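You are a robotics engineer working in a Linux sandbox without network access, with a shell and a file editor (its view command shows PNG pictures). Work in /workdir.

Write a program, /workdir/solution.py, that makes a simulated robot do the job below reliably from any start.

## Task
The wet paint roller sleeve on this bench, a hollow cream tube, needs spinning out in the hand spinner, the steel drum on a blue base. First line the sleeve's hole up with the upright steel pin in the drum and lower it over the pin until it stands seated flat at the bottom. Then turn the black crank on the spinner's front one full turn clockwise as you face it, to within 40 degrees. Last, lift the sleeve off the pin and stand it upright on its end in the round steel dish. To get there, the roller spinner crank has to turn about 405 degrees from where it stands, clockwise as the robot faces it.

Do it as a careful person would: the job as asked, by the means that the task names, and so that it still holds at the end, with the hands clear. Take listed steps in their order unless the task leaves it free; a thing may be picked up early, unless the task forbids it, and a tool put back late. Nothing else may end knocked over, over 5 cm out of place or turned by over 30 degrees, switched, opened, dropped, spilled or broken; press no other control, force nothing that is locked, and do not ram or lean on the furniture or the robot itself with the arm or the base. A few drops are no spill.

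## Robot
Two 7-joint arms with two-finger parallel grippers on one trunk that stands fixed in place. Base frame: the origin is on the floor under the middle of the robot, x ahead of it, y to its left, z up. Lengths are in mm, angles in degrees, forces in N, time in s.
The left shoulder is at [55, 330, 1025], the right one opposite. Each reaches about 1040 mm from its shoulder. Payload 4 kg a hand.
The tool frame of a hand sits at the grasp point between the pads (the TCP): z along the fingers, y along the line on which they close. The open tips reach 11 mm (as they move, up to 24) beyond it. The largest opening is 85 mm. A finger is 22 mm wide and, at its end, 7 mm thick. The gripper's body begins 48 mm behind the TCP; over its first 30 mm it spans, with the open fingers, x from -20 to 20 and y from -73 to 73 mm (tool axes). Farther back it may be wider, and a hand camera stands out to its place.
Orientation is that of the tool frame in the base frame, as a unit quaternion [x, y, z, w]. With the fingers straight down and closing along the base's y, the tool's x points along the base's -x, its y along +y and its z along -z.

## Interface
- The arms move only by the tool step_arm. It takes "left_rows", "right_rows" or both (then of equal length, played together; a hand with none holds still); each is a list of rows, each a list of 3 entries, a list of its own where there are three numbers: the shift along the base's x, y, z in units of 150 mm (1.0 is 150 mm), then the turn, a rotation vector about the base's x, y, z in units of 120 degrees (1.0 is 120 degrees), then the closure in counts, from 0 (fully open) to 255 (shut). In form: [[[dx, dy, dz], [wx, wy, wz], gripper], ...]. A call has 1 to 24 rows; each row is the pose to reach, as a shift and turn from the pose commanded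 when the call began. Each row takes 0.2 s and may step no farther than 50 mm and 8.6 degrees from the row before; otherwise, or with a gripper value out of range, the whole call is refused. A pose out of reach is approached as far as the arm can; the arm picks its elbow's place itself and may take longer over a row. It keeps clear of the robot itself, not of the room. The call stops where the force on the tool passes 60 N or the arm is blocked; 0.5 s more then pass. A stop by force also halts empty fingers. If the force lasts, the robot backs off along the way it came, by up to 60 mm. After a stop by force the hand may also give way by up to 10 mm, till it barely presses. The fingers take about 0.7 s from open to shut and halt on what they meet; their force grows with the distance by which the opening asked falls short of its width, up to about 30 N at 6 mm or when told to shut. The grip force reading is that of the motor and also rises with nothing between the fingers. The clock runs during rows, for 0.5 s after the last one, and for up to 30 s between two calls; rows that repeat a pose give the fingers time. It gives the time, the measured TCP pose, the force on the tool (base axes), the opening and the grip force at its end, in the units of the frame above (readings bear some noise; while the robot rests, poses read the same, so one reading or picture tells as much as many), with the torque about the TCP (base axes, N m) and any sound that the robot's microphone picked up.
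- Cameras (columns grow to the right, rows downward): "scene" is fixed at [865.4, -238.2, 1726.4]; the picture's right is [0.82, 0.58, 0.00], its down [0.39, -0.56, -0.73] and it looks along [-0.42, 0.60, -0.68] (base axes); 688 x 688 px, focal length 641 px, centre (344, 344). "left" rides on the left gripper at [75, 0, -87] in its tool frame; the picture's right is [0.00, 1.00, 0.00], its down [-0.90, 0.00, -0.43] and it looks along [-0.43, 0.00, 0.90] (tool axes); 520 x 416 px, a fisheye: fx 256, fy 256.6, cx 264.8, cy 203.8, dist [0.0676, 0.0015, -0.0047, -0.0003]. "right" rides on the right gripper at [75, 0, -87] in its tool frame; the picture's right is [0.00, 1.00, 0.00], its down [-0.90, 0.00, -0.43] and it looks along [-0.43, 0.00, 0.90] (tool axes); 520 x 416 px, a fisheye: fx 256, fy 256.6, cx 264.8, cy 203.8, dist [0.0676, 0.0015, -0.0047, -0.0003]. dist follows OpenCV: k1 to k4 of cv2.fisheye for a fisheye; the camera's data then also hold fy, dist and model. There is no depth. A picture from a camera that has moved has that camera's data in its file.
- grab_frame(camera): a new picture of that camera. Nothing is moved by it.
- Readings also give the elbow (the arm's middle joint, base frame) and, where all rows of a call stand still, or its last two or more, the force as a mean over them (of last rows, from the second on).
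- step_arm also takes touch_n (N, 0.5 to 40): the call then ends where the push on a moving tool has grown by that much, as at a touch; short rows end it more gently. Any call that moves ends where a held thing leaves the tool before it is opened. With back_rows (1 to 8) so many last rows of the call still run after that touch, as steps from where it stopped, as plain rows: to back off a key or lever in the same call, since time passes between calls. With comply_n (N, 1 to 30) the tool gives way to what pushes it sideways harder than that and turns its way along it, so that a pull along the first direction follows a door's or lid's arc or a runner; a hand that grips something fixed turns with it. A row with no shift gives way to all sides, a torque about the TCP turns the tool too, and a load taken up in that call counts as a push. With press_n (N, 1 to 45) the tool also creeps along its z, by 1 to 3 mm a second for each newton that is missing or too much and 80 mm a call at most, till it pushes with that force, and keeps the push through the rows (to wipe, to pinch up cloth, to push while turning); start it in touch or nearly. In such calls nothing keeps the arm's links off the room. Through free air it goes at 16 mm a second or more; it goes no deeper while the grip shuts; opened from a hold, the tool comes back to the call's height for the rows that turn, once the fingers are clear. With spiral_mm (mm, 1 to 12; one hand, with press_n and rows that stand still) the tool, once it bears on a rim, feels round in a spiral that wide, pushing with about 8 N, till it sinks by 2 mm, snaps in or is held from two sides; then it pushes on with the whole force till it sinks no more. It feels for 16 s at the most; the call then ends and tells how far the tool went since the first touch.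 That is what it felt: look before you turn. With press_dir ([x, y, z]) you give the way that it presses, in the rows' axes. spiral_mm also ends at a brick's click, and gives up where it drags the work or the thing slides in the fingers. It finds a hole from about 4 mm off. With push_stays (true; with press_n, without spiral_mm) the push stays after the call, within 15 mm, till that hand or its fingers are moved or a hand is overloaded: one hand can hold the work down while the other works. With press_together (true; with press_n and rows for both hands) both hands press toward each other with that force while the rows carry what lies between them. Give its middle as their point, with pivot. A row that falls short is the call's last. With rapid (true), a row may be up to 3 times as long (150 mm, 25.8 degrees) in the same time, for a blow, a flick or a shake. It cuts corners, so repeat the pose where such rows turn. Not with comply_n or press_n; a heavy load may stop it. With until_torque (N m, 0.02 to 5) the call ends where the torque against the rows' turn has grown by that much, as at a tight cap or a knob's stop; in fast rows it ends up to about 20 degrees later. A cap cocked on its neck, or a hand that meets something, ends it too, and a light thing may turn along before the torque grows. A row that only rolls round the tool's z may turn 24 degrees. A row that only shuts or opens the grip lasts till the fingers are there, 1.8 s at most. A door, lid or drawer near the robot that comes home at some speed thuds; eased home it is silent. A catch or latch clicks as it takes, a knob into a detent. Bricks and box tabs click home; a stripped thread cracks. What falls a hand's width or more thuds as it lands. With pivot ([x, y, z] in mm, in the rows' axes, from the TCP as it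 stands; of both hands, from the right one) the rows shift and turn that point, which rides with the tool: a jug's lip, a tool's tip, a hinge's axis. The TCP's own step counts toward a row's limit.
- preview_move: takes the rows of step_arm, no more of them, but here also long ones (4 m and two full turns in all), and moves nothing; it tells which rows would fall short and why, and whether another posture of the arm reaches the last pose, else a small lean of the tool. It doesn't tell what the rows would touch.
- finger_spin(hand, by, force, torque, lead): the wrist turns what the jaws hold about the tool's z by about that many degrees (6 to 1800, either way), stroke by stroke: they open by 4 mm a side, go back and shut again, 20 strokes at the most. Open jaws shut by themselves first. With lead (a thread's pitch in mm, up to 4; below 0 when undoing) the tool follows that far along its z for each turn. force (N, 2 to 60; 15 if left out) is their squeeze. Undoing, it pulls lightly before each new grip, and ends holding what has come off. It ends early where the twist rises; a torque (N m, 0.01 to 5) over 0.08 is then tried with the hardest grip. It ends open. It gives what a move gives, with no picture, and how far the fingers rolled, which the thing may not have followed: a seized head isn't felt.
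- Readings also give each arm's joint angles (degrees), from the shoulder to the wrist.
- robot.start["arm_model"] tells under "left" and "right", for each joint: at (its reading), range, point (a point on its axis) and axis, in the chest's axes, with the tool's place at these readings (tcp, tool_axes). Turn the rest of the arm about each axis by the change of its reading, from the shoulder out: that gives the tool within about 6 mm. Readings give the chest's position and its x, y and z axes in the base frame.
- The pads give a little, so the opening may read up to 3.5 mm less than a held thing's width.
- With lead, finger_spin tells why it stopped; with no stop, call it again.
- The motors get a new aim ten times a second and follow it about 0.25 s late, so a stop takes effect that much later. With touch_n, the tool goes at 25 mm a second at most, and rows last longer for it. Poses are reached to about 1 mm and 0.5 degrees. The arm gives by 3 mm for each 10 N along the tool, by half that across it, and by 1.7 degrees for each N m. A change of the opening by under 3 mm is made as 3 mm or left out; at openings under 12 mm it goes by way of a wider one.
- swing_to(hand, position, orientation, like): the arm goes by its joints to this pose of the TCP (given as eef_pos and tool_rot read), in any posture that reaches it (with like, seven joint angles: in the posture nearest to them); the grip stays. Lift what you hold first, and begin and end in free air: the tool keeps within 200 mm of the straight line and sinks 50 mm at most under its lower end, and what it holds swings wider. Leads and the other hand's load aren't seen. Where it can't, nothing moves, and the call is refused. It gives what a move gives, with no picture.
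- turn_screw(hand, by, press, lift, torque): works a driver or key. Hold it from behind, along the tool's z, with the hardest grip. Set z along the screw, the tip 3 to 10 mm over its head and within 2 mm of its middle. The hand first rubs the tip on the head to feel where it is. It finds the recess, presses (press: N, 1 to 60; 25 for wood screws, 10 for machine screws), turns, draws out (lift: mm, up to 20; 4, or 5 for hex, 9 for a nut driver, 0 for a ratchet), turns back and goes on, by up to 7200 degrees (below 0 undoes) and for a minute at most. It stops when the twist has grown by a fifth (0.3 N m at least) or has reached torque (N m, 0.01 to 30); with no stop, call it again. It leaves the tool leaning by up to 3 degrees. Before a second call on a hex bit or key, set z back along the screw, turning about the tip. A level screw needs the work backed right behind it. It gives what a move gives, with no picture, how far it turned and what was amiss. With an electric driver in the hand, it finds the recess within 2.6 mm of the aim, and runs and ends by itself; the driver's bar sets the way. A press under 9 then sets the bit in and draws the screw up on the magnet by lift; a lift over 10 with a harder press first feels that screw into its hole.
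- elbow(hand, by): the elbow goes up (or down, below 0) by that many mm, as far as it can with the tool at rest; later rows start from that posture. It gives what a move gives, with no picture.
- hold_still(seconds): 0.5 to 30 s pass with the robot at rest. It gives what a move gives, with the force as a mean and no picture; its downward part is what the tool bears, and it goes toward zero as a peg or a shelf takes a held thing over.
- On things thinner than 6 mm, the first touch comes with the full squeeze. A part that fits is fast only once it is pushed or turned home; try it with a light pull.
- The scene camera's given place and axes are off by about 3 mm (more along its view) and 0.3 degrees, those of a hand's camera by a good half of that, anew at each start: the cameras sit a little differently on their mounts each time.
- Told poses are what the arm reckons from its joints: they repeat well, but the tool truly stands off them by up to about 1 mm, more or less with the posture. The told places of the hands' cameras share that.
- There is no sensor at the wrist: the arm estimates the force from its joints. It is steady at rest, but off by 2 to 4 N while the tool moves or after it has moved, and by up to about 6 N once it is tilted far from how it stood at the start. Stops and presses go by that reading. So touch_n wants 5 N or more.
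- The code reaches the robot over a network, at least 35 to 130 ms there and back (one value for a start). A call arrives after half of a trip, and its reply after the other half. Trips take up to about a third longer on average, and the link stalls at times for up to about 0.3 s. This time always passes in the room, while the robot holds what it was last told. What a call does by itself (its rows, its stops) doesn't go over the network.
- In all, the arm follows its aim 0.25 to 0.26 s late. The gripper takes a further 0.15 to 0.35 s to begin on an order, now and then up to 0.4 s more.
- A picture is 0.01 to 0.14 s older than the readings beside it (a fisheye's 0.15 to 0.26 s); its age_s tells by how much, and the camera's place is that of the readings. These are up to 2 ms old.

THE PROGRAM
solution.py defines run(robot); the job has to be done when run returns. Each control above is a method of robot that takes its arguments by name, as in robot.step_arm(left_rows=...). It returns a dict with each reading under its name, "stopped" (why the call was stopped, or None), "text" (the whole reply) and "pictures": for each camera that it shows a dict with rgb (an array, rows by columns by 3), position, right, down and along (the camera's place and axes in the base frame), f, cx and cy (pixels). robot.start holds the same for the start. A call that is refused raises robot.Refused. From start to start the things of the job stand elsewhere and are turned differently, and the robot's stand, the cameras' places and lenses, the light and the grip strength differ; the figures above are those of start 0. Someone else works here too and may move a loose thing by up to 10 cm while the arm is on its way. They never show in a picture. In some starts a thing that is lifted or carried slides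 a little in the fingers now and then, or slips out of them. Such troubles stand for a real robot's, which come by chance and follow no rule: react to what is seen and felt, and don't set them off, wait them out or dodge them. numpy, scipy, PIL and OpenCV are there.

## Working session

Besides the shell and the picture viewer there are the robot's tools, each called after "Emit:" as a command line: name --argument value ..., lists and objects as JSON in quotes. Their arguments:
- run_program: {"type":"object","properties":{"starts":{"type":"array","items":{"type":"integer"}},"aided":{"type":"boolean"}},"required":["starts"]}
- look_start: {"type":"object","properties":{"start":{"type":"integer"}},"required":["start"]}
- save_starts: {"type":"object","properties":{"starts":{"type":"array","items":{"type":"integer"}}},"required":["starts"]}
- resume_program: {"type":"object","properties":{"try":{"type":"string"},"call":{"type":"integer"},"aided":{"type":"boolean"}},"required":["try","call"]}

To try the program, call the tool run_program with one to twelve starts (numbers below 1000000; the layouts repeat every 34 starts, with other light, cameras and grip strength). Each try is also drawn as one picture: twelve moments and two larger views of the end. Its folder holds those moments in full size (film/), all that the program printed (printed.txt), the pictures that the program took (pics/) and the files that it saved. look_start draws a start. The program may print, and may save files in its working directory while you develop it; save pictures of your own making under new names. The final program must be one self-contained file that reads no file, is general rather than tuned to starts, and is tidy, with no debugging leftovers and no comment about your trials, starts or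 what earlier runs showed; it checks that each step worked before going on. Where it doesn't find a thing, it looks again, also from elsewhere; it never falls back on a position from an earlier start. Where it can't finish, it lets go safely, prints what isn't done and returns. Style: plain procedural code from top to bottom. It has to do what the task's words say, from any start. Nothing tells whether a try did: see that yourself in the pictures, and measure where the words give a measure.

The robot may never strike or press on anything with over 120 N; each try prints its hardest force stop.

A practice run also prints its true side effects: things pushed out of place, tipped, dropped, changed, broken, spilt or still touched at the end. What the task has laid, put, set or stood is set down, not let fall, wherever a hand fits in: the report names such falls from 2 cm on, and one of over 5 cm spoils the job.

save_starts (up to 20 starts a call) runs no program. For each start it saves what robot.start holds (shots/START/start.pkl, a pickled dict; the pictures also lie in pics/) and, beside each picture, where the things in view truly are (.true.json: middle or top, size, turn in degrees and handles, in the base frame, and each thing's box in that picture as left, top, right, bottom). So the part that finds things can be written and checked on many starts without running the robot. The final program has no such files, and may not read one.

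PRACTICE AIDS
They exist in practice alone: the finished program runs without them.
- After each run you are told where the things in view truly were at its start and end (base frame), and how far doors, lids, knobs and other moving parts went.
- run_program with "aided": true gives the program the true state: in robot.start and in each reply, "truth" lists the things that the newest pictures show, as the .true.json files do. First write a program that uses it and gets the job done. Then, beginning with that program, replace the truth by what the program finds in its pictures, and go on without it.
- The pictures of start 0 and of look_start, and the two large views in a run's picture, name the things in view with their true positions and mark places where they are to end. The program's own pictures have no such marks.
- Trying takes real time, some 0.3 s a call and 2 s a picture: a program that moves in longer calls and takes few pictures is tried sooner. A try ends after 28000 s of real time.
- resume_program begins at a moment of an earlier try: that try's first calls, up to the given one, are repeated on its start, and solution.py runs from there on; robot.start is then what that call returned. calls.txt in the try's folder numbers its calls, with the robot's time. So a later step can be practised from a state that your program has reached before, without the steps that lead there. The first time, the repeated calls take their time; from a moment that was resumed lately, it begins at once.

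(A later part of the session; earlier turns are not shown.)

Emit:
run_program --starts '[0,1,7,8,14,18,21,27]' --aided true

```text
start 0: the program ran to its end; ended at 80 s after 52 calls; force stops 0; side effects: none; picture: runs/009_start0/film.png
truly, at the start (base frame, mm): wet roller sleeve middle [740.0, 606.0, 970.0], turned 162.0 degrees; roller spinner spindle floor top [663.0, 296.0, 1002.0], turned -45.0 degrees; roller spinner crank middle [572.0, 171.0, 999.0], turned to -45.0 degrees (shut 0.0, open 360.0); steel parts dish middle [420.0, 396.0, 901.0], turned 129.0 degrees; paint shaker timer dial middle [303.0, 479.0, 1160.0], turned to 0.0 degrees (shut 0.0, open 240.0); paint shaker stop button middle [328.0, 469.0, 1070.0], slid to -0.0 (shut 0.0, open 4.0); paint shaker start button middle [292.0, 504.0, 1070.0], slid to -0.0 (shut 0.0, open 4.0); paint shaker door middle [162.0, 631.0, 1131.0], turned to 0.0 degrees (shut 0.0, open 110.0); barn red paint can middle [175.0, 486.0, 941.0], turned -45.0 degrees; paint shaker handle middle [312.0, 732.0, 1341.0], turned to 0.0 degrees (shut 0.0, open 1440.0); paint shaker clamp plate middle [285.0, 759.0, 1177.0], slid to 0.0 (shut 0.0, open 50.0); sky blue paint can middle [83.0, 578.0, 941.0], turned -45.0 degrees; paint shaker cradle middle [285.0, 759.0, 1084.0], slid to -0.0 (shut -12.0, open 12.0); roller spinner spindle middle [663.0, 296.0, 1039.0], turned to -180.0 degrees (shut 0.0, open 360.0)
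truly, at the end (base frame, mm): wet roller sleeve middle [418.0, 398.0, 984.0], turned -49.0 degrees; roller spinner spindle floor top [663.0, 296.0, 1002.0], turned -45.0 degrees; roller spinner crank middle [579.0, 164.0, 979.0], turned to 353.2 degrees (shut 0.0, open 360.0); steel parts dish middle [420.0, 396.0, 901.0], turned 129.0 degrees; paint shaker timer dial middle [303.0, 479.0, 1160.0], turned to 0.0 degrees (shut 0.0, open 240.0); paint shaker stop button middle [328.0, 469.0, 1070.0], slid to -0.0 (shut 0.0, open 4.0); paint shaker start button middle [292.0, 504.0, 1070.0], slid to -0.0 (shut 0.0, open 4.0); roller spinner spindle middle [663.0, 296.0, 1039.0], turned to 1412.7 degrees (shut 0.0, open 360.0); paint shaker door middle [162.0, 631.0, 1131.0], turned to 0.0 degrees (shut 0.0, open 110.0); barn red paint can middle [175.0, 486.0, 941.0], turned -45.0 degrees; paint shaker handle middle [312.0, 732.0, 1341.0], turned to 0.0 degrees (shut 0.0, open 1440.0); paint shaker cradle middle [285.0, 759.0, 1084.0], slid to -0.0 (shut -12.0, open 12.0)
truly, parts that move: roller spinner crank turns from 0 (shut) to 360 (open) degrees: -45 at the start, -45 to 353.2 on the way, 353.2 at the end; paint shaker timer dial turns from 0 (shut) to 240 (open) degrees: 0 at the start, 0 to 0 on the way, 0 at the end; paint shaker stop button slides from 0 (shut) to 4 (open) mm: -0 at the start, -0 to -0 on the way, -0 at the end; paint shaker start button slides from 0 (shut) to 4 (open) mm: -0 at the start, -0 to -0 on the way, -0 at the end; paint shaker door turns from 0 (shut) to 110 (open) degrees: 0 at the start, 0 to 0 on the way, 0 at the end; paint shaker handle turns from 0 (shut) to 1440 (open) degrees: 0 at the start, 0 to 0 on the way, 0 at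 the end; paint shaker clamp plate slides from 0 (shut) to 50 (open) mm: 0 at the start, 0 to 0 on the way, 0 at the end; paint shaker cradle slides from -12 (shut) to 12 (open) mm: -0 at the start, -0 to -0 on the way, -0 at the end

start 1: the program ran to its end; ended at 88 s after 51 calls; force stops 0; side effects: none; picture: runs/009_start1/film.png
truly, at the start (base frame, mm): wet roller sleeve middle [653.0, -369.0, 970.0], turned -25.0 degrees; roller spinner spindle floor top [437.0, -522.0, 1002.0], turned -135.0 degrees; roller spinner crank middle [313.0, -431.0, 999.0], turned to -45.0 degrees (shut 0.0, open 360.0); steel parts dish middle [539.0, -156.0, 901.0], turned 40.0 degrees; roller spinner spindle middle [437.0, -522.0, 1039.0], turned to -180.0 degrees (shut 0.0, open 360.0); paint shaker stop button middle [610.0, -186.0, 1070.0], slid to -0.0 (shut 0.0, open 4.0); paint shaker start button middle [646.0, -151.0, 1070.0], slid to -0.0 (shut 0.0, open 4.0); barn red paint can middle [628.0, -34.0, 941.0], turned -135.0 degrees; paint shaker door middle [773.0, -21.0, 1131.0], turned to 0.0 degrees (shut 0.0, open 110.0)
truly, at the end (base frame, mm): wet roller sleeve middle [538.0, -158.0, 984.0], turned 64.0 degrees; roller spinner spindle floor top [437.0, -522.0, 1002.0], turned -135.0 degrees; roller spinner crank middle [306.0, -438.0, 979.0], turned to 352.5 degrees (shut 0.0, open 360.0); steel parts dish middle [539.0, -156.0, 901.0], turned 40.0 degrees; paint shaker timer dial middle [621.0, -161.0, 1160.0], turned to 0.0 degrees (shut 0.0, open 240.0); paint shaker stop button middle [610.0, -186.0, 1070.0], slid to -0.0 (shut 0.0, open 4.0); paint shaker start button middle [646.0, -151.0, 1070.0], slid to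 -0.0 (shut 0.0, open 4.0); paint shaker door middle [773.0, -21.0, 1131.0], turned to 0.0 degrees (shut 0.0, open 110.0); barn red paint can middle [628.0, -34.0, 941.0], turned -135.0 degrees; paint shaker clamp plate middle [900.0, -144.0, 1177.0], slid to 0.0 (shut 0.0, open 50.0); sky blue paint can middle [720.0, 58.0, 941.0], turned -135.0 degrees; paint shaker cradle middle [900.0, -144.0, 1084.0], slid to -0.0 (shut -12.0, open 12.0); roller spinner spindle middle [437.0, -522.0, 1039.0], turned to 1410.2 degrees (shut 0.0, open 360.0)
truly, parts that move: roller spinner crank turns from 0 (shut) to 360 (open) degrees: -45 at the start, -45 to 352.5 on the way, 352.5 at the end; roller spinner spindle turns from 0 (shut) to 360 (open) degrees: -180 at the start, -180 to 1410.2 on the way, 1410.2 at the end; paint shaker stop button slides from 0 (shut) to 4 (open) mm: -0 at the start, -0 to -0 on the way, -0 at the end; paint shaker start button slides from 0 (shut) to 4 (open) mm: -0 at the start, -0 to -0 on the way, -0 at the end; paint shaker door turns from 0 (shut) to 110 (open) degrees: 0 at the start, 0 to 0 on the way, 0 at the end; paint shaker timer dial turns from 0 (shut) to 240 (open) degrees: 0 at the start, 0 to 0 on the way, 0 at the end; paint shaker cradle slides from -12 (shut) to 12 (open) mm: -0 at the start, -0 to -0 on the way, -0 at the end; paint shaker handle turns from 0 (shut) to 1440 (open) degrees: 0 at the start, 0 to 0 on the way, 0 at the end

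start 7: the program ran to its end; ended at 36 s after 19 calls; force stops 0; side effects: none; picture: runs/009_start7/film.png
truly, at the start (base frame, mm): wet roller sleeve middle [552.0, -790.0, 970.0], turned -111.0 degrees; roller spinner spindle floor top [296.0, -663.0, 1002.0], turned -135.0 degrees; roller spinner crank middle [171.0, -572.0, 999.0], turned to -45.0 degrees (shut 0.0, open 360.0); steel parts dish middle [365.0, -344.0, 901.0], turned -45.0 degrees; roller spinner spindle middle [296.0, -663.0, 1039.0], turned to -180.0 degrees (shut 0.0, open 360.0); paint shaker timer dial middle [479.0, -303.0, 1160.0], turned to 0.0 degrees (shut 0.0, open 240.0); paint shaker door middle [631.0, -162.0, 1131.0], turned to 0.0 degrees (shut 0.0, open 110.0); paint shaker start button middle [504.0, -292.0, 1070.0], slid to -0.0 (shut 0.0, open 4.0); barn red paint can middle [486.0, -175.0, 941.0], turned -135.0 degrees; paint shaker stop button middle [469.0, -328.0, 1070.0], slid to -0.0 (shut 0.0, open 4.0); sky blue paint can middle [578.0, -83.0, 941.0], turned -135.0 degrees
truly, at the end (base frame, mm): wet roller sleeve middle [553.0, -788.0, 970.0], turned -94.0 degrees; roller spinner spindle floor top [296.0, -663.0, 1002.0], turned -135.0 degrees; roller spinner crank middle [171.0, -572.0, 999.0], turned to -45.0 degrees (shut 0.0, open 360.0); steel parts dish middle [365.0, -344.0, 901.0], turned -45.0 degrees; roller spinner spindle middle [296.0, -663.0, 1039.0], turned to -180.0 degrees (shut 0.0, open 360.0); paint shaker stop button middle [469.0, -328.0, 1070.0], slid to -0.0 (shut 0.0, open 4.0); paint shaker timer dial middle [479.0, -303.0, 1160.0], turned to 0.0 degrees (shut 0.0, open 240.0); paint shaker start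 button middle [504.0, -292.0, 1070.0], slid to -0.0 (shut 0.0, open 4.0)
truly, parts that move: roller spinner crank turns from 0 (shut) to 360 (open) degrees: -45 at the start, -45 to -45 on the way, -45 at the end; roller spinner spindle turns from 0 (shut) to 360 (open) degrees: -180 at the start, -180 to -180 on the way, -180 at the end; paint shaker timer dial turns from 0 (shut) to 240 (open) degrees: 0 at the start, 0 to 0 on the way, 0 at the end; paint shaker door turns from 0 (shut) to 110 (open) degrees: 0 at the start, 0 to 0 on the way, 0 at the end; paint shaker start button slides from 0 (shut) to 4 (open) mm: -0 at the start, -0 to -0 on the way, -0 at the end; paint shaker stop button slides from 0 (shut) to 4 (open) mm: -0 at the start, -0 to -0 on the way, -0 at the end

start 8: the program ran to its end; ended at 80 s after 51 calls; force stops 0; side effects: none; picture: runs/009_start8/film.png
truly, at the start (base frame, mm): wet roller sleeve middle [463.0, 537.0, 970.0], turned 53.0 degrees; roller spinner spindle floor top [663.0, 366.0, 1002.0], turned -45.0 degrees; roller spinner crank middle [572.0, 242.0, 999.0], turned to -45.0 degrees (shut 0.0, open 360.0); steel parts dish middle [338.0, 437.0, 901.0], turned -28.0 degrees; paint shaker timer dial middle [303.0, 550.0, 1160.0], turned to 0.0 degrees (shut 0.0, open 240.0); paint shaker stop button middle [328.0, 540.0, 1070.0], slid to -0.0 (shut 0.0, open 4.0); paint shaker start button middle [292.0, 575.0, 1070.0], slid to -0.0 (shut 0.0, open 4.0); roller spinner spindle middle [663.0, 366.0, 1039.0], turned to -180.0 degrees (shut 0.0, open 360.0); barn red paint can middle [175.0, 557.0, 941.0], turned -45.0 degrees; paint shaker door middle [162.0, 702.0, 1131.0], turned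 to 0.0 degrees (shut 0.0, open 110.0); paint shaker cradle middle [285.0, 829.0, 1084.0], slid to -0.0 (shut -12.0, open 12.0)
truly, at the end (base frame, mm): wet roller sleeve middle [340.0, 438.0, 984.0], turned 148.0 degrees; roller spinner spindle floor top [663.0, 366.0, 1002.0], turned -45.0 degrees; roller spinner crank middle [579.0, 235.0, 980.0], turned to 352.1 degrees (shut 0.0, open 360.0); steel parts dish middle [338.0, 437.0, 901.0], turned -28.0 degrees; paint shaker timer dial middle [303.0, 550.0, 1160.0], turned to 0.0 degrees (shut 0.0, open 240.0); paint shaker stop button middle [328.0, 540.0, 1070.0], slid to -0.0 (shut 0.0, open 4.0); paint shaker start button middle [292.0, 575.0, 1070.0], slid to -0.0 (shut 0.0, open 4.0); barn red paint can middle [175.0, 557.0, 941.0], turned -45.0 degrees; paint shaker door middle [162.0, 702.0, 1131.0], turned to 0.0 degrees (shut 0.0, open 110.0); roller spinner spindle middle [663.0, 366.0, 1039.0], turned to 1408.3 degrees (shut 0.0, open 360.0); paint shaker cradle middle [285.0, 829.0, 1084.0], slid to -0.0 (shut -12.0, open 12.0); sky blue paint can middle [84.0, 649.0, 941.0], turned -45.0 degrees
truly, parts that move: roller spinner crank turns from 0 (shut) to 360 (open) degrees: -45 at the start, -45 to 352.1 on the way, 352.1 at the end; paint shaker timer dial turns from 0 (shut) to 240 (open) degrees: 0 at the start, 0 to 0 on the way, 0 at the end; paint shaker stop button slides from 0 (shut) to 4 (open) mm: -0 at the start, -0 to -0 on the way, -0 at the end; paint shaker start button slides from 0 (shut) to 4 (open) mm: -0 at the start, -0 to -0 on the way, -0 at the end; roller spinner spindle turns from 0 (shut) to 360 (open) degrees: -180 at the start, -180 to 1408.3 on the way, 1408.3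 at the end; paint shaker door turns from 0 (shut) to 110 (open) degrees: 0 at the start, 0 to 0 on the way, 0 at the end; paint shaker cradle slides from -12 (shut) to 12 (open) mm: -0 at the start, -0 to -0 on the way, -0 at the end

start 14: the program ran to its end; ended at 94 s after 50 calls; force stops 0; side effects: none; picture: runs/009_start14/film.png
truly, at the start (base frame, mm): wet roller sleeve middle [529.0, -584.0, 970.0], turned -45.0 degrees; roller spinner spindle floor top [260.0, -699.0, 1002.0], turned -135.0 degrees; roller spinner crank middle [136.0, -608.0, 999.0], turned to -45.0 degrees (shut 0.0, open 360.0); steel parts dish middle [348.0, -478.0, 901.0], turned -39.0 degrees; paint shaker timer dial middle [444.0, -338.0, 1160.0], turned to 0.0 degrees (shut 0.0, open 240.0); paint shaker stop button middle [434.0, -363.0, 1070.0], slid to -0.0 (shut 0.0, open 4.0); paint shaker start button middle [469.0, -327.0, 1070.0], slid to -0.0 (shut 0.0, open 4.0); paint shaker door middle [596.0, -197.0, 1131.0], turned to 0.0 degrees (shut 0.0, open 110.0); barn red paint can middle [451.0, -211.0, 941.0], turned -135.0 degrees; sky blue paint can middle [543.0, -119.0, 941.0], turned -135.0 degrees; roller spinner spindle middle [260.0, -699.0, 1039.0], turned to -180.0 degrees (shut 0.0, open 360.0); paint shaker clamp plate middle [723.0, -320.0, 1177.0], slid to 0.0 (shut 0.0, open 50.0); paint shaker cradle middle [723.0, -320.0, 1084.0], slid to -0.0 (shut -12.0, open 12.0)
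truly, at the end (base frame, mm): wet roller sleeve middle [353.0, -485.0, 984.0], turned 113.0 degrees; roller spinner spindle floor top [260.0, -699.0, 1002.0], turned -135.0 degrees; roller spinner crank middle [129.0, -615.0, 978.0], turned to 354.8 degrees (shut 0.0, open 360.0); steel parts dish middle [348.0, -478.0, 901.0], turned -39.0 degrees; paint shaker timer dial middle [444.0, -338.0, 1160.0], turned to 0.0 degrees (shut 0.0, open 240.0); paint shaker stop button middle [434.0, -363.0, 1070.0], slid to -0.0 (shut 0.0, open 4.0); paint shaker start button middle [469.0, -327.0, 1070.0], slid to -0.0 (shut 0.0, open 4.0); roller spinner spindle middle [260.0, -699.0, 1039.0], turned to 1419.0 degrees (shut 0.0, open 360.0); paint shaker door middle [596.0, -197.0, 1131.0], turned to 0.0 degrees (shut 0.0, open 110.0); barn red paint can middle [451.0, -211.0, 941.0], turned -135.0 degrees; paint shaker clamp plate middle [723.0, -320.0, 1177.0], slid to 0.0 (shut 0.0, open 50.0); paint shaker cradle middle [723.0, -320.0, 1084.0], slid to -0.0 (shut -12.0, open 12.0)
truly, parts that move: roller spinner crank turns from 0 (shut) to 360 (open) degrees: -45 at the start, -45 to 354.8 on the way, 354.8 at the end; paint shaker timer dial turns from 0 (shut) to 240 (open) degrees: 0 at the start, 0 to 0 on the way, 0 at the end; paint shaker stop button slides from 0 (shut) to 4 (open) mm: -0 at the start, -0 to -0 on the way, -0 at the end; paint shaker start button slides from 0 (shut) to 4 (open) mm: -0 at the start, -0 to -0 on the way, -0 at the end; paint shaker door turns from 0 (shut) to 110 (open) degrees: 0 at the start, 0 to 0 on the way, 0 at the end; roller spinner spindle turns from 0 (shut) to 360 (open) degrees: -180 at the start, -180 to 1419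 on the way, 1419 at the end; paint shaker clamp plate slides from 0 (shut) to 50 (open) mm: 0 at the start, 0 to 0 on the way, 0 at the end; paint shaker cradle slides from -12 (shut) to 12 (open) mm: -0 at the start, -0 to -0 on the way, -0 at the end

start 18: the program ran to its end; ended at 85 s after 50 calls; force stops 0; side effects: none; picture: runs/009_start18/film.png
truly, at the start (base frame, mm): wet roller sleeve middle [737.0, 31.0, 970.0], turned 55.0 degrees; roller spinner spindle floor top [678.0, -260.0, 1002.0], turned -90.0 degrees; roller spinner crank middle [526.0, -284.0, 999.0], turned to -45.0 degrees (shut 0.0, open 360.0); steel parts dish middle [527.0, -5.0, 901.0], turned 143.0 degrees; paint shaker timer dial middle [553.0, 125.0, 1160.0], turned to 0.0 degrees (shut 0.0, open 240.0); paint shaker stop button middle [563.0, 100.0, 1070.0], slid to -0.0 (shut 0.0, open 4.0); paint shaker start button middle [563.0, 150.0, 1070.0], slid to -0.0 (shut 0.0, open 4.0); barn red paint can middle [468.0, 220.0, 941.0], turned -90.0 degrees; paint shaker door middle [561.0, 332.0, 1131.0], turned to 0.0 degrees (shut 0.0, open 110.0); roller spinner spindle middle [678.0, -260.0, 1039.0], turned to -180.0 degrees (shut 0.0, open 360.0); paint shaker handle middle [738.0, 297.0, 1341.0], turned to 0.0 degrees (shut 0.0, open 1440.0); paint shaker clamp plate middle [738.0, 335.0, 1177.0], slid to 0.0 (shut 0.0, open 50.0); sky blue paint can middle [468.0, 350.0, 941.0], turned -90.0 degrees; paint shaker cradle middle [738.0, 335.0, 1084.0], slid to -0.0 (shut -12.0, open 12.0)
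truly, at the end (base frame, mm): wet roller sleeve middle [528.0, -5.0, 984.0], turned 142.0 degrees; roller spinner spindle floor top [678.0, -260.0, 1002.0], turned -90.0 degrees; roller spinner crank middle [526.0, -293.0, 981.0], turned to 349.7 degrees (shut 0.0, open 360.0); steel parts dish middle [527.0, -5.0, 901.0], turned 143.0 degrees; paint shaker timer dial middle [553.0, 125.0, 1160.0], turned to 0.0 degrees (shut 0.0, open 240.0); paint shaker stop button middle [563.0, 100.0, 1070.0], slid to -0.0 (shut 0.0, open 4.0); paint shaker start button middle [563.0, 150.0, 1070.0], slid to -0.0 (shut 0.0, open 4.0); paint shaker door middle [561.0, 332.0, 1131.0], turned to 0.0 degrees (shut 0.0, open 110.0); barn red paint can middle [468.0, 220.0, 941.0], turned -90.0 degrees; roller spinner spindle middle [678.0, -260.0, 1039.0], turned to 1398.6 degrees (shut 0.0, open 360.0); sky blue paint can middle [468.0, 350.0, 941.0], turned -90.0 degrees; paint shaker handle middle [738.0, 297.0, 1341.0], turned to 0.0 degrees (shut 0.0, open 1440.0); paint shaker clamp plate middle [738.0, 335.0, 1177.0], slid to 0.0 (shut 0.0, open 50.0); paint shaker cradle middle [738.0, 335.0, 1084.0], slid to -0.0 (shut -12.0, open 12.0)
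truly, parts that move: roller spinner crank turns from 0 (shut) to 360 (open) degrees: -45 at the start, -45 to 349.7 on the way, 349.7 at the end; paint shaker timer dial turns from 0 (shut) to 240 (open) degrees: 0 at the start, 0 to 0 on the way, 0 at the end; paint shaker stop button slides from 0 (shut) to 4 (open) mm: -0 at the start, -0 to -0 on the way, -0 at the end; paint shaker start button slides from 0 (shut) to 4 (open) mm: -0 at the start, -0 to -0 on the way, -0 at the end; paint shaker door turns from 0 (shut) to 110 (open) degrees: 0 at the start, 0 to 0 on the way, 0 at the end; roller spinner spindle turns from 0 (shut) to 360 (open) degrees: -180 at the start, -180 to 1398.6 on the way, 1398.6 at the end; paint shaker handle turns from 0 (shut) to 1440 (open) degrees: 0 at the start, 0 to 0 on the way, 0 at the end; paint shaker clamp plate slides from 0 (shut) to 50 (open) mm: 0 at the start, 0 to 0 on the way, 0 at the end

start 21: the program ran to its end; ended at 103 s after 62 calls; force stops 0; side effects: none; picture: runs/009_start21/film.png
truly, at the start (base frame, mm): wet roller sleeve middle [721.0, 512.0, 970.0], turned -128.0 degrees; roller spinner spindle floor top [593.0, 366.0, 1002.0], turned -45.0 degrees; roller spinner crank middle [502.0, 242.0, 999.0], turned to -45.0 degrees (shut 0.0, open 360.0); steel parts dish middle [418.0, 525.0, 901.0], turned -145.0 degrees; paint shaker timer dial middle [232.0, 550.0, 1160.0], turned to 0.0 degrees (shut 0.0, open 240.0); paint shaker stop button middle [257.0, 540.0, 1070.0], slid to -0.0 (shut 0.0, open 4.0); paint shaker start button middle [222.0, 575.0, 1070.0], slid to -0.0 (shut 0.0, open 4.0); roller spinner spindle middle [593.0, 366.0, 1039.0], turned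 to -180.0 degrees (shut 0.0, open 360.0); barn red paint can middle [105.0, 557.0, 941.0], turned -45.0 degrees; paint shaker door middle [91.0, 702.0, 1131.0], turned to 0.0 degrees (shut 0.0, open 110.0)
truly, at the end (base frame, mm): wet roller sleeve middle [418.0, 526.0, 984.0], turned 128.0 degrees; roller spinner spindle floor top [593.0, 366.0, 1002.0], turned -45.0 degrees; roller spinner crank middle [509.0, 235.0, 978.0], turned to 354.8 degrees (shut 0.0, open 360.0); steel parts dish middle [418.0, 525.0, 901.0], turned -145.0 degrees; roller spinner spindle middle [593.0, 366.0, 1039.0], turned to 1419.3 degrees (shut 0.0, open 360.0); paint shaker handle middle [241.0, 802.0, 1341.0], turned to 0.0 degrees (shut 0.0, open 1440.0); paint shaker door middle [91.0, 702.0, 1131.0], turned to 0.0 degrees (shut 0.0, open 110.0); paint shaker plug middle [666.0, 821.0, 1140.0], turned -45.0 degrees; barn red paint can middle [105.0, 557.0, 941.0], turned -45.0 degrees; paint shaker cord middle [597.0, 829.0, 948.0]
truly, parts that move: roller spinner crank turns from 0 (shut) to 360 (open) degrees: -45 at the start, -45 to 354.8 on the way, 354.8 at the end; paint shaker timer dial turns from 0 (shut) to 240 (open) degrees: 0 at the start, 0 to 0 on the way, 0 at the end; paint shaker stop button slides from 0 (shut) to 4 (open) mm: -0 at the start, -0 to -0 on the way, -0 at the end; paint shaker start button slides from 0 (shut) to 4 (open) mm: -0 at the start, -0 to -0 on the way, -0 at the end; roller spinner spindle turns from 0 (shut) to 360 (open) degrees: -180 at the start, -180 to 1419.3 on the way, 1419.3 at the end; paint shaker door turns from 0 (shut) to 110 (open) degrees: 0 at the start, 0 to 0 on the way, 0 at the end; paint shaker handle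 turns from 0 (shut) to 1440 (open) degrees: 0 at the start, 0 to 0 on the way, 0 at the end

start 27: the program ran to its end; ended at 77 s after 49 calls; force stops 0; side effects: none; picture: runs/009_start27/film.png
truly, at the start (base frame, mm): wet roller sleeve middle [25.0, 828.0, 970.0], turned 160.0 degrees; roller spinner spindle floor top [260.0, 728.0, 1002.0], turned 0.0 degrees; roller spinner crank middle [284.0, 576.0, 999.0], turned to -45.0 degrees (shut 0.0, open 360.0); steel parts dish middle [26.0, 570.0, 901.0], turned -92.0 degrees; roller spinner spindle middle [260.0, 728.0, 1039.0], turned to -180.0 degrees (shut 0.0, open 360.0); paint shaker door middle [-332.0, 611.0, 1131.0], turned to 0.0 degrees (shut 0.0, open 110.0); barn red paint can middle [-220.0, 518.0, 941.0], turned 0.0 degrees
truly, at the end (base frame, mm): wet roller sleeve middle [26.0, 570.0, 984.0], turned -54.0 degrees; roller spinner spindle floor top [260.0, 728.0, 1002.0], turned 0.0 degrees; roller spinner crank middle [293.0, 576.0, 979.0], turned to 353.0 degrees (shut 0.0, open 360.0); steel parts dish middle [26.0, 570.0, 901.0], turned -91.0 degrees; paint shaker timer dial middle [-125.0, 603.0, 1160.0], turned to 0.0 degrees (shut 0.0, open 240.0); paint shaker stop button middle [-100.0, 613.0, 1070.0], slid to -0.0 (shut 0.0, open 4.0); paint shaker start button middle [-150.0, 613.0, 1070.0], slid to -0.0 (shut 0.0, open 4.0); roller spinner spindle middle [260.0, 728.0, 1039.0], turned to 1412.1 degrees (shut 0.0, open 360.0); barn red paint can middle [-220.0, 518.0, 941.0], turned 0.0 degrees; paint shaker door middle [-332.0, 611.0, 1131.0], turned to 0.0 degrees (shut 0.0, open 110.0)
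truly, parts that move: roller spinner crank turns from 0 (shut) to 360 (open) degrees: -45 at the start, -45 to 353 on the way, 353 at the end; roller spinner spindle turns from 0 (shut) to 360 (open) degrees: -180 at the start, -180 to 1412.1 on the way, 1412.1 at the end; paint shaker door turns from 0 (shut) to 110 (open) degrees: 0 at the start, 0 to 0 on the way, 0 at the end; paint shaker timer dial turns from 0 (shut) to 240 (open) degrees: 0 at the start, 0 to 0 on the way, 0 at the end; paint shaker stop button slides from 0 (shut) to 4 (open) mm: -0 at the start, -0 to -0 on the way, -0 at the end; paint shaker start button slides from 0 (shut) to 4 (open) mm: -0 at the start, -0 to -0 on the way, -0 at the end
```

```bash
cd /workdir; ls; ls dev runs; cat dev/p1_motion.py
```

```text
dev
pics
runs
shots
solution.py
start0
dev:
fake.py
geo.py
m0.jpg
m1.jpg
m2.jpg
ov.py
ov2.py
p1_motion.py
p9_aided.py
p9_exp.py
rect.py
show.py
tr.py
v.jpg

runs:
003_start18
004_start18
005_start25
006_start1
006_start27
006_start7
006_start8
007_start1
007_start27
008_start25
009_start0
009_start1
009_start14
009_start18
009_start21
009_start27
009_start7
009_start8
import numpy as np
import cv2
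from scipy.spatial.transform import Rotation

BENCH_Z = 880.0
SLEEVE_R, HOLE_R, SLEEVE_LEN = 29.0, 19.0, 180.0
DRUM_R, DRUM_Z = 95.0, 1110.0
PIN_Z, SEAT_Z = 1127.0, 1002.0
CRANK_Z, CRANK_R = 975.0, 60.0
DISH_R, DISH_H = 74.0, 42.0
UP = np.array([0.0, 0.0, 1.0])
FURNITURE = np.array([
    [-280, -190, 600, 420, 2000, 880],      # bench
    [-150, -130, 880, 150, 130, 890],       # spinner's plate
    [-110, -110, 880, 110, 110, 972],       # spinner's housing
    [-112, 327, 880, 232, 870, 1295],       # paint shaker
    [-140, 345, 1050, -110, 430, 1190],     # its dial and buttons
    [-170, 465, 1050, -110, 495, 1210],     # its door handle
    [5, 540, 1290, 115, 650, 1400],         # its clamp screw
    [-265, 425, 880, -155, 665, 1005],      # paint cans
    [148, -157, 1558, 420, 2000, 2000],     # shelf
    [410, -2000, 0, 600, 2000, 2500],       # wall
    [350, 230, 1060, 420, 350, 1180],       # socket
    [-200, -1000, 0, 420, -290, 930],       # sink
], float)


def unit(v):
    return v / np.linalg.norm(v, axis=-1, keepdims=True)


def wrap(deg):
    return (deg + 180.0) % 360.0 - 180.0


def heading(deg):
    return np.array([np.cos(np.radians(deg)), np.sin(np.radians(deg)), 0.0])


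def azimuth(v):
    return np.degrees(np.arctan2(v[1], v[0]))


def bench_axes(yaw):
    return np.array([heading(yaw), heading(yaw + 90), UP]).T


def to_base(job, p):
    return np.asarray(p, float) @ bench_axes(job['yaw']).T + job['origin']


def to_bench(job, p):
    return (np.asarray(p, float) - job['origin']) @ bench_axes(job['yaw'])


def make_pose(p, turn, tilt):
    return np.array([p[0], p[1], p[2], turn, tilt], float)


def raised(pose, z):
    return make_pose([pose[0], pose[1], z], pose[3], pose[4])


def tool_axes(pose):
    out, s, c = heading(pose[3]), np.sin(np.radians(pose[4])), np.cos(np.radians(pose[4]))
    return np.array([c * out + s * UP, heading(pose[3] - 90), s * out - c * UP]).T


def tool_frame(job, hand):
    now = job['now']
    return np.array(now[hand + '_eef_pos']), Rotation.from_quat(now[hand + '_tool_rot']).as_matrix()


def pose_now(job, hand):
    p, axes = tool_frame(job, hand)
    turn = azimuth(axes[:, 1]) + 90
    return make_pose(p, turn, np.degrees(np.arctan2(axes[:, 2] @ heading(turn), -axes[2, 2])))


def forward(job, hand, q):
    model = job['arms'][hand]
    rot, shift = np.eye(3), job['chest'].copy()
    points, axes = np.zeros((7, 3)), np.zeros((7, 3))
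    for i in range(7):
        axis, point = model['axis'][i], model['point'][i]
        points[i], axes[i] = rot @ point + shift, rot @ axis
        rot = rot @ cv2.Rodrigues(axis * np.radians(q[i] - model['at'][i]))[0]
        shift = points[i] - rot @ point
    return points, axes, rot @ model['tcp'] + shift, rot @ model['tool_axes'].T


def reach(job, hand, q, pose):
    limits = job['arms'][hand]['range']
    want = tool_axes(pose)
    for _ in range(6):
        points, axes, tcp, rot = forward(job, hand, q)
        error = np.r_[pose[:3] - tcp, 300 * cv2.Rodrigues(want @ rot.T)[0].ravel()]
        if np.abs(error).max() < 1.5:
            return q, (points, axes, tcp, rot)
        jac = np.vstack([np.cross(axes, tcp - points).T, 300 * axes.T])
        free = np.clip(np.minimum(q - limits[:, 0], limits[:, 1] - q) / 10, 0.02, 1)
        step = jac.T @ np.linalg.solve(jac @ jac.T + 25 * np.eye(6), error)
        free[step * (q - limits.mean(1)) < 0] = 1
        step = free * (jac.T @ np.linalg.solve(jac * free @ jac.T + 25 * np.eye(6), error))
        q = np.clip(q + np.degrees(step) / max(1, np.abs(step).max() / 0.3), limits[:, 0] - 0.6, limits[:, 1] + 0.6)
    return None, None


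def arm_balls(arm, opening):
    points, axes, tcp, rot = arm
    half = opening / 2
    tip = 21 - 10 * (opening / 85) ** 2
    balls = [(0, 0, z, 46) for z in (-150, -190, -230, -270)]
    balls += [(0, 0, -110, 40), (0, 0, -80, 32), (81, 0, -97, 22), (56, 0, -118, 15), (-48, 0, -106, 28)]
    for s in (-1, 1):
        balls += [(55, 25 * s, -158, 28), (0, s * (half + 2), tip - 8, 12), (0, s * (half + 6), tip - 28, 14),
                  (0, s * (half + 13), tip - 53, 20), (0, s * (46 + half / 4), -74, 20)]
    balls = np.array(balls, float)
    balls[:, :3] = balls[:, :3] @ rot.T + tcp
    shoulder, elbow, wrist = points[1], points[3], points[5]
    links = np.vstack([wrist + 28 * axes[5], wrist - 28 * axes[5], np.linspace(wrist, elbow, 7)[1:-1],
                       elbow + 30 * axes[3], elbow - 30 * axes[3], np.linspace(elbow, shoulder, 8)[1:]])
    return np.vstack([balls, np.c_[links, [44] * 2 + [46] * 5 + [52] * 9]])


def box_gap(balls, boxes):
    p = balls[:, None, :3]
    d = np.maximum(boxes[:, :3] - p, p - boxes[:, 3:])
    return (np.linalg.norm(np.maximum(d, 0), axis=2) + np.minimum(d.max(2), 0) - balls[:, 3:]).min()


def post_gap(balls, centre, radius, top):
    side = np.linalg.norm(balls[:, :2] - centre[:2], axis=1) - radius
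    over = balls[:, 2] - top
    return (np.hypot(np.maximum(side, 0), np.maximum(over, 0)) + np.minimum(np.maximum(side, over), 0) - balls[:, 3]).min()


def joints(job, hand):
    return np.array(job['now'][hand + '_joint angles'], float)


def other_arm(job, hand):
    other = 'left' if hand == 'right' else 'right'
    return arm_balls(forward(job, other, joints(job, other)), 85)


def clearance(job, arm, opening, other, near):
    balls = arm_balls(arm, opening)
    local = np.c_[to_bench(job, balls[:, :3]), balls[:, 3]]
    local[-14:, 3] += 10
    gaps = [box_gap(local, FURNITURE), post_gap(local, np.zeros(2), DRUM_R + 2, DRUM_Z),
            post_gap(balls[:-14], arm[0][1], 70, arm[0][1][2] + 50),
            post_gap(balls, np.array([60.0, 0.0]), 50, 3000),
            (np.linalg.norm(balls[:, None, :3] - other[:, :3], axis=2) - balls[:, 3:] - other[:, 3]).min() - 30]
    if 'crank' not in near:
        gaps.append(box_gap(local, np.array([[-210, -72, 903, -110, 72, 1047.0]])))
    if 'sleeve' not in near and job['held'] is not None:
        load = np.c_[to_bench(job, np.linspace(*job['held'], 9)[1:-1] @ arm[3].T + arm[2]), [SLEEVE_R + 3] * 7]
        gaps += [box_gap(load, FURNITURE) + 12, post_gap(load, np.zeros(2), DRUM_R + 12, PIN_Z) + 18]
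    elif 'sleeve' not in near and job['sleeve'] is not None:
        gaps.append(post_gap(balls, job['sleeve'], SLEEVE_R, job['sleeve'][2]))
    return min(gaps)


def crowding(gap):
    return max(0, 35 - gap) ** 2 / 150 + max(0, 8 - gap) * 3


def strain(job, hand, q):
    limits = job['arms'][hand]['range']
    slack = min((q - limits[:, 0] - [0, 0, 0, 12, 0, 0, 0]).min(), (limits[:, 1] - q).min())
    return max(0, 15 - slack) ** 2 / 100


def between(a, b, step_mm, step_deg):
    turn = np.hypot(b[3] - a[3], b[4] - a[4])
    n = int(np.ceil(max(np.linalg.norm(b[:3] - a[:3]) / step_mm, turn / step_deg, 1)))
    return np.linspace(a, b, n + 1)[1:]


def rehearse(job, hand, q, last, legs, other, bound):
    cost, least = 0.0, np.inf
    for pose, opening, near in legs:
        worst = 0.0
        for step in between(last, pose, 35, 12):
            q_next, arm = reach(job, hand, q, step)
            if q_next is None:
                return np.inf, -np.inf
            gap = clearance(job, arm, opening, other, near)
            cost += np.abs(q_next - q).max() / 150
            worst = max(worst, crowding(gap) + strain(job, hand, q_next))
            q, least = q_next, min(least, gap)
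            if cost + worst > bound:
                return np.inf, -np.inf
        cost, last = cost + worst, pose
    return cost, least


def zyz(rot):
    first = np.degrees([np.arctan2(rot[1, 2], rot[0, 2]), np.arccos(np.clip(rot[2, 2], -1, 1)),
                        np.arctan2(rot[2, 1], -rot[2, 0])])
    return first, wrap(first * [1, -1, 1] + [180, 0, 180])


def postures(job, hand, pose, swivel):
    points, axes, tcp, rot = forward(job, hand, np.zeros(7))
    upper, fore, last = np.diff([points[1, 2], points[3, 2], points[5, 2], tcp[2]])
    want = tool_axes(pose)
    span = pose[:3] - last * want[:, 2] - points[1]
    far = np.linalg.norm(span)
    if not upper - fore < far < upper + fore:
        return []
    side = unit(np.cross(UP, span))
    hinge = np.cos(np.radians(swivel)) * side + np.sin(np.radians(swivel)) * np.cross(span / far, side)
    rise = np.arccos((upper ** 2 + far ** 2 - fore ** 2) / (2 * upper * far))
    bend = np.arccos((far ** 2 - upper ** 2 - fore ** 2) / (2 * upper * fore))
    along = cv2.Rodrigues(-rise * hinge)[0] @ span / far
    frame = np.array([np.cross(hinge, along), hinge, along]).T
    shoulder = min(zyz(frame), key=lambda a: abs(a[2]) + 0.5 * abs(a[0]))
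    limits = job['arms'][hand]['range']
    found = []
    for wrist in zyz((cv2.Rodrigues(bend * hinge)[0] @ frame).T @ want @ rot.T):
        q = np.r_[shoulder, np.degrees(bend), wrist] * np.sign(axes.sum(1))
        if (q > limits[:, 0]).all() and (q < limits[:, 1]).all():
            found.append(reach(job, hand, q, pose))
    return [(q, arm) for q, arm in found if q is not None]


def swing_cost(job, hand, stops, opening, other, bound):
    cost, worst, least = 0.0, 0.0, np.inf
    for a, b in zip(stops, stops[1:]):
        cost += 0.3 + np.abs(b - a).max() / 150
        ends = np.array([forward(job, hand, q)[2] for q in (a, b)])
        for share in np.linspace(0, 1, int(np.abs((b - a) * [1, 1, 1, 1, 0.5, 0.5, 0.2]).max() / 2.5) + 3)[1:]:
            arm = forward(job, hand, a + (b - a) * share)
            gap = clearance(job, arm, opening, other, ())
            worst, least = max(worst, crowding(gap - 80 * share * (1 - share))), min(least, gap)
            stray = np.linalg.norm(arm[2] - ends[0] - share * (ends[1] - ends[0]))
            if cost + worst > bound or stray > 170 or arm[2][2] < ends[:, 2].min() - 35:
                return np.inf, -np.inf
    return cost + worst, least


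def plan_swing(job, hand, options):
    other, q_now = other_arm(job, hand), joints(job, hand)
    firsts = []
    for extra, legs in options:
        for swivel in (0, -20, 20, -40, 40, -60, 60):
            for q, arm in postures(job, hand, legs[0][0], swivel):
                gap = clearance(job, arm, legs[0][1], other, legs[0][2])
                cost = extra + (swivel / 50) ** 2 + crowding(gap) + strain(job, hand, q) + np.abs(q - q_now).max() / 150
                firsts.append((cost, gap, q, legs))
    goals, bound = [], 80.0
    for cost, gap, q, legs in sorted(firsts, key=lambda f: f[0]):
        if cost < bound:
            more, least = rehearse(job, hand, q, legs[0][0], legs[1:], other, bound - cost)
            if min(gap, least) > 0:
                goals.append((cost + more, q, legs, min(gap, least)))
                bound = min(bound, cost + more + 2)
    goals = sorted(goals, key=lambda g: g[0])[:8]
    rng = np.random.default_rng(0)
    best, best_cost, best_gap = None, 200.0, -np.inf
    for trial in range(400 if goals else 0):
        if trial >= len(goals) and (best_gap > 24 or (best_gap > 8 and trial > 100)):
            break
        cost, q, legs, dbg = goals[trial % len(goals)]
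        stops = [q_now, q]
        if trial >= len(goals):
            via = q_now + (q - q_now) * np.clip(rng.uniform() + rng.normal(0, 0.2, 7), 0, 1) + rng.normal([0, -10, 0, 0, 0, 0, 0], 12)
            stops.insert(1, np.clip(via, *(job['arms'][hand]['range'] + [8, -8]).T))
        more, least = swing_cost(job, hand, stops, legs[0][1], other, best_cost - cost)
        if least > 0:
            best, best_cost, best_gap = (stops[1:], [leg[0] for leg in legs]), cost + more, least
            job['dbg'] = (round(best_cost, 1), round(dbg), round(least), len(stops) - 1)
    return best


def plan_carry(job, hand, options):
    other, here = other_arm(job, hand), pose_now(job, hand)
    rng = np.random.default_rng(0)
    routes = []
    for extra, legs in options:
        turn = wrap(legs[0][0][3] - here[3])
        for way in [turn] + ([turn - 360 * np.sign(turn)] if abs(turn) > 90 else []):
            shift = np.array([0, 0, 0, here[3] + way - legs[0][0][3], 0])
            routes.append((extra, [(pose + shift, opening, near) for pose, opening, near in legs]))
    routes.sort(key=lambda route: route[0] + abs(route[1][0][0][3] - here[3]) / 100)
    best, best_cost, best_gap = None, 80.0, -np.inf
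    for trial in range(2 * len(routes) + 400):
        if trial >= 2 * len(routes) and (best_gap > 15 or (best_gap > 4 and trial > 2 * len(routes) + 60)):
            break
        extra, legs = routes[trial % len(routes)]
        goal = legs[0][0]
        if trial >= 2 * len(routes):
            via = here + (goal - here) * rng.uniform(0, 1, 3)[[0, 0, 0, 1, 2]] + rng.normal(0, [50, 50, 0, 15, 0])
            via[2] += rng.uniform(0, 1) ** 0.4 * (max(here[2], goal[2]) + 30 - via[2])
            legs = [(via,) + legs[0][1:]] + legs
        elif trial < len(routes):
            via = raised(here if here[2] < goal[2] else goal, max(here[2], goal[2]))
            legs = [(via,) + legs[0][1:]] + legs
        cost, least = rehearse(job, hand, joints(job, hand), here, legs, other, best_cost - extra)
        if least > 0:
            best, best_cost, best_gap = [leg[0] for leg in legs], cost + extra, least
            job['dbg'] = (round(best_cost, 1), round(least), trial)
    return best


def swing(job, hand, stops, goal):
    for q in stops:
        p, axes = (goal[:3], tool_axes(goal)) if q is stops[-1] else forward(job, hand, q)[2:]
        job['now'].update(job['robot'].swing_to(hand=hand, position=p.tolist(), like=q.tolist(),
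                                                orientation=Rotation.from_matrix(axes).as_quat().tolist()))


def play(job, hand, poses, grip=None, origin=None, **options):
    if grip is not None:
        job['grip'][hand] = grip
    p, axes = tool_frame(job, hand) if origin is None else (origin[:3], tool_axes(origin))
    rows = [[((pose[:3] - p) / 150).tolist(),
             (Rotation.from_matrix(tool_axes(pose) @ axes.T).as_rotvec(degrees=True) / 120).tolist(),
             int(job['grip'][hand])] for pose in poses]
    reply = job['robot'].step_arm(**{hand + '_rows': rows}, **options)
    job['now'].update(reply)
    return reply['stopped']


def move(job, hand, targets, step_mm=40.0, step_deg=8.0, **options):
    poses, last = [], pose_now(job, hand)
    last[3] = targets[0][3] + wrap(last[3] - targets[0][3]) if options.pop('short', True) else last[3]
    for target in targets:
        poses += list(between(last, target, step_mm, step_deg))
        last = target
    for part in np.array_split(np.array(poses), int(np.ceil(len(poses) / 24))):
        stopped = play(job, hand, part, **options)
        if stopped:
            return stopped
    return None


def new_job(robot):
    start = robot.start
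    return {'robot': robot, 'now': dict(start), 'chest': np.array(start['chest position']),
            'arms': {h: {k: np.array(v, float) for k, v in start['arm_model'][h].items()} for h in ('left', 'right')},
            'grip': {'left': 0, 'right': 0}, 'held': None, 'sleeve': None}
```

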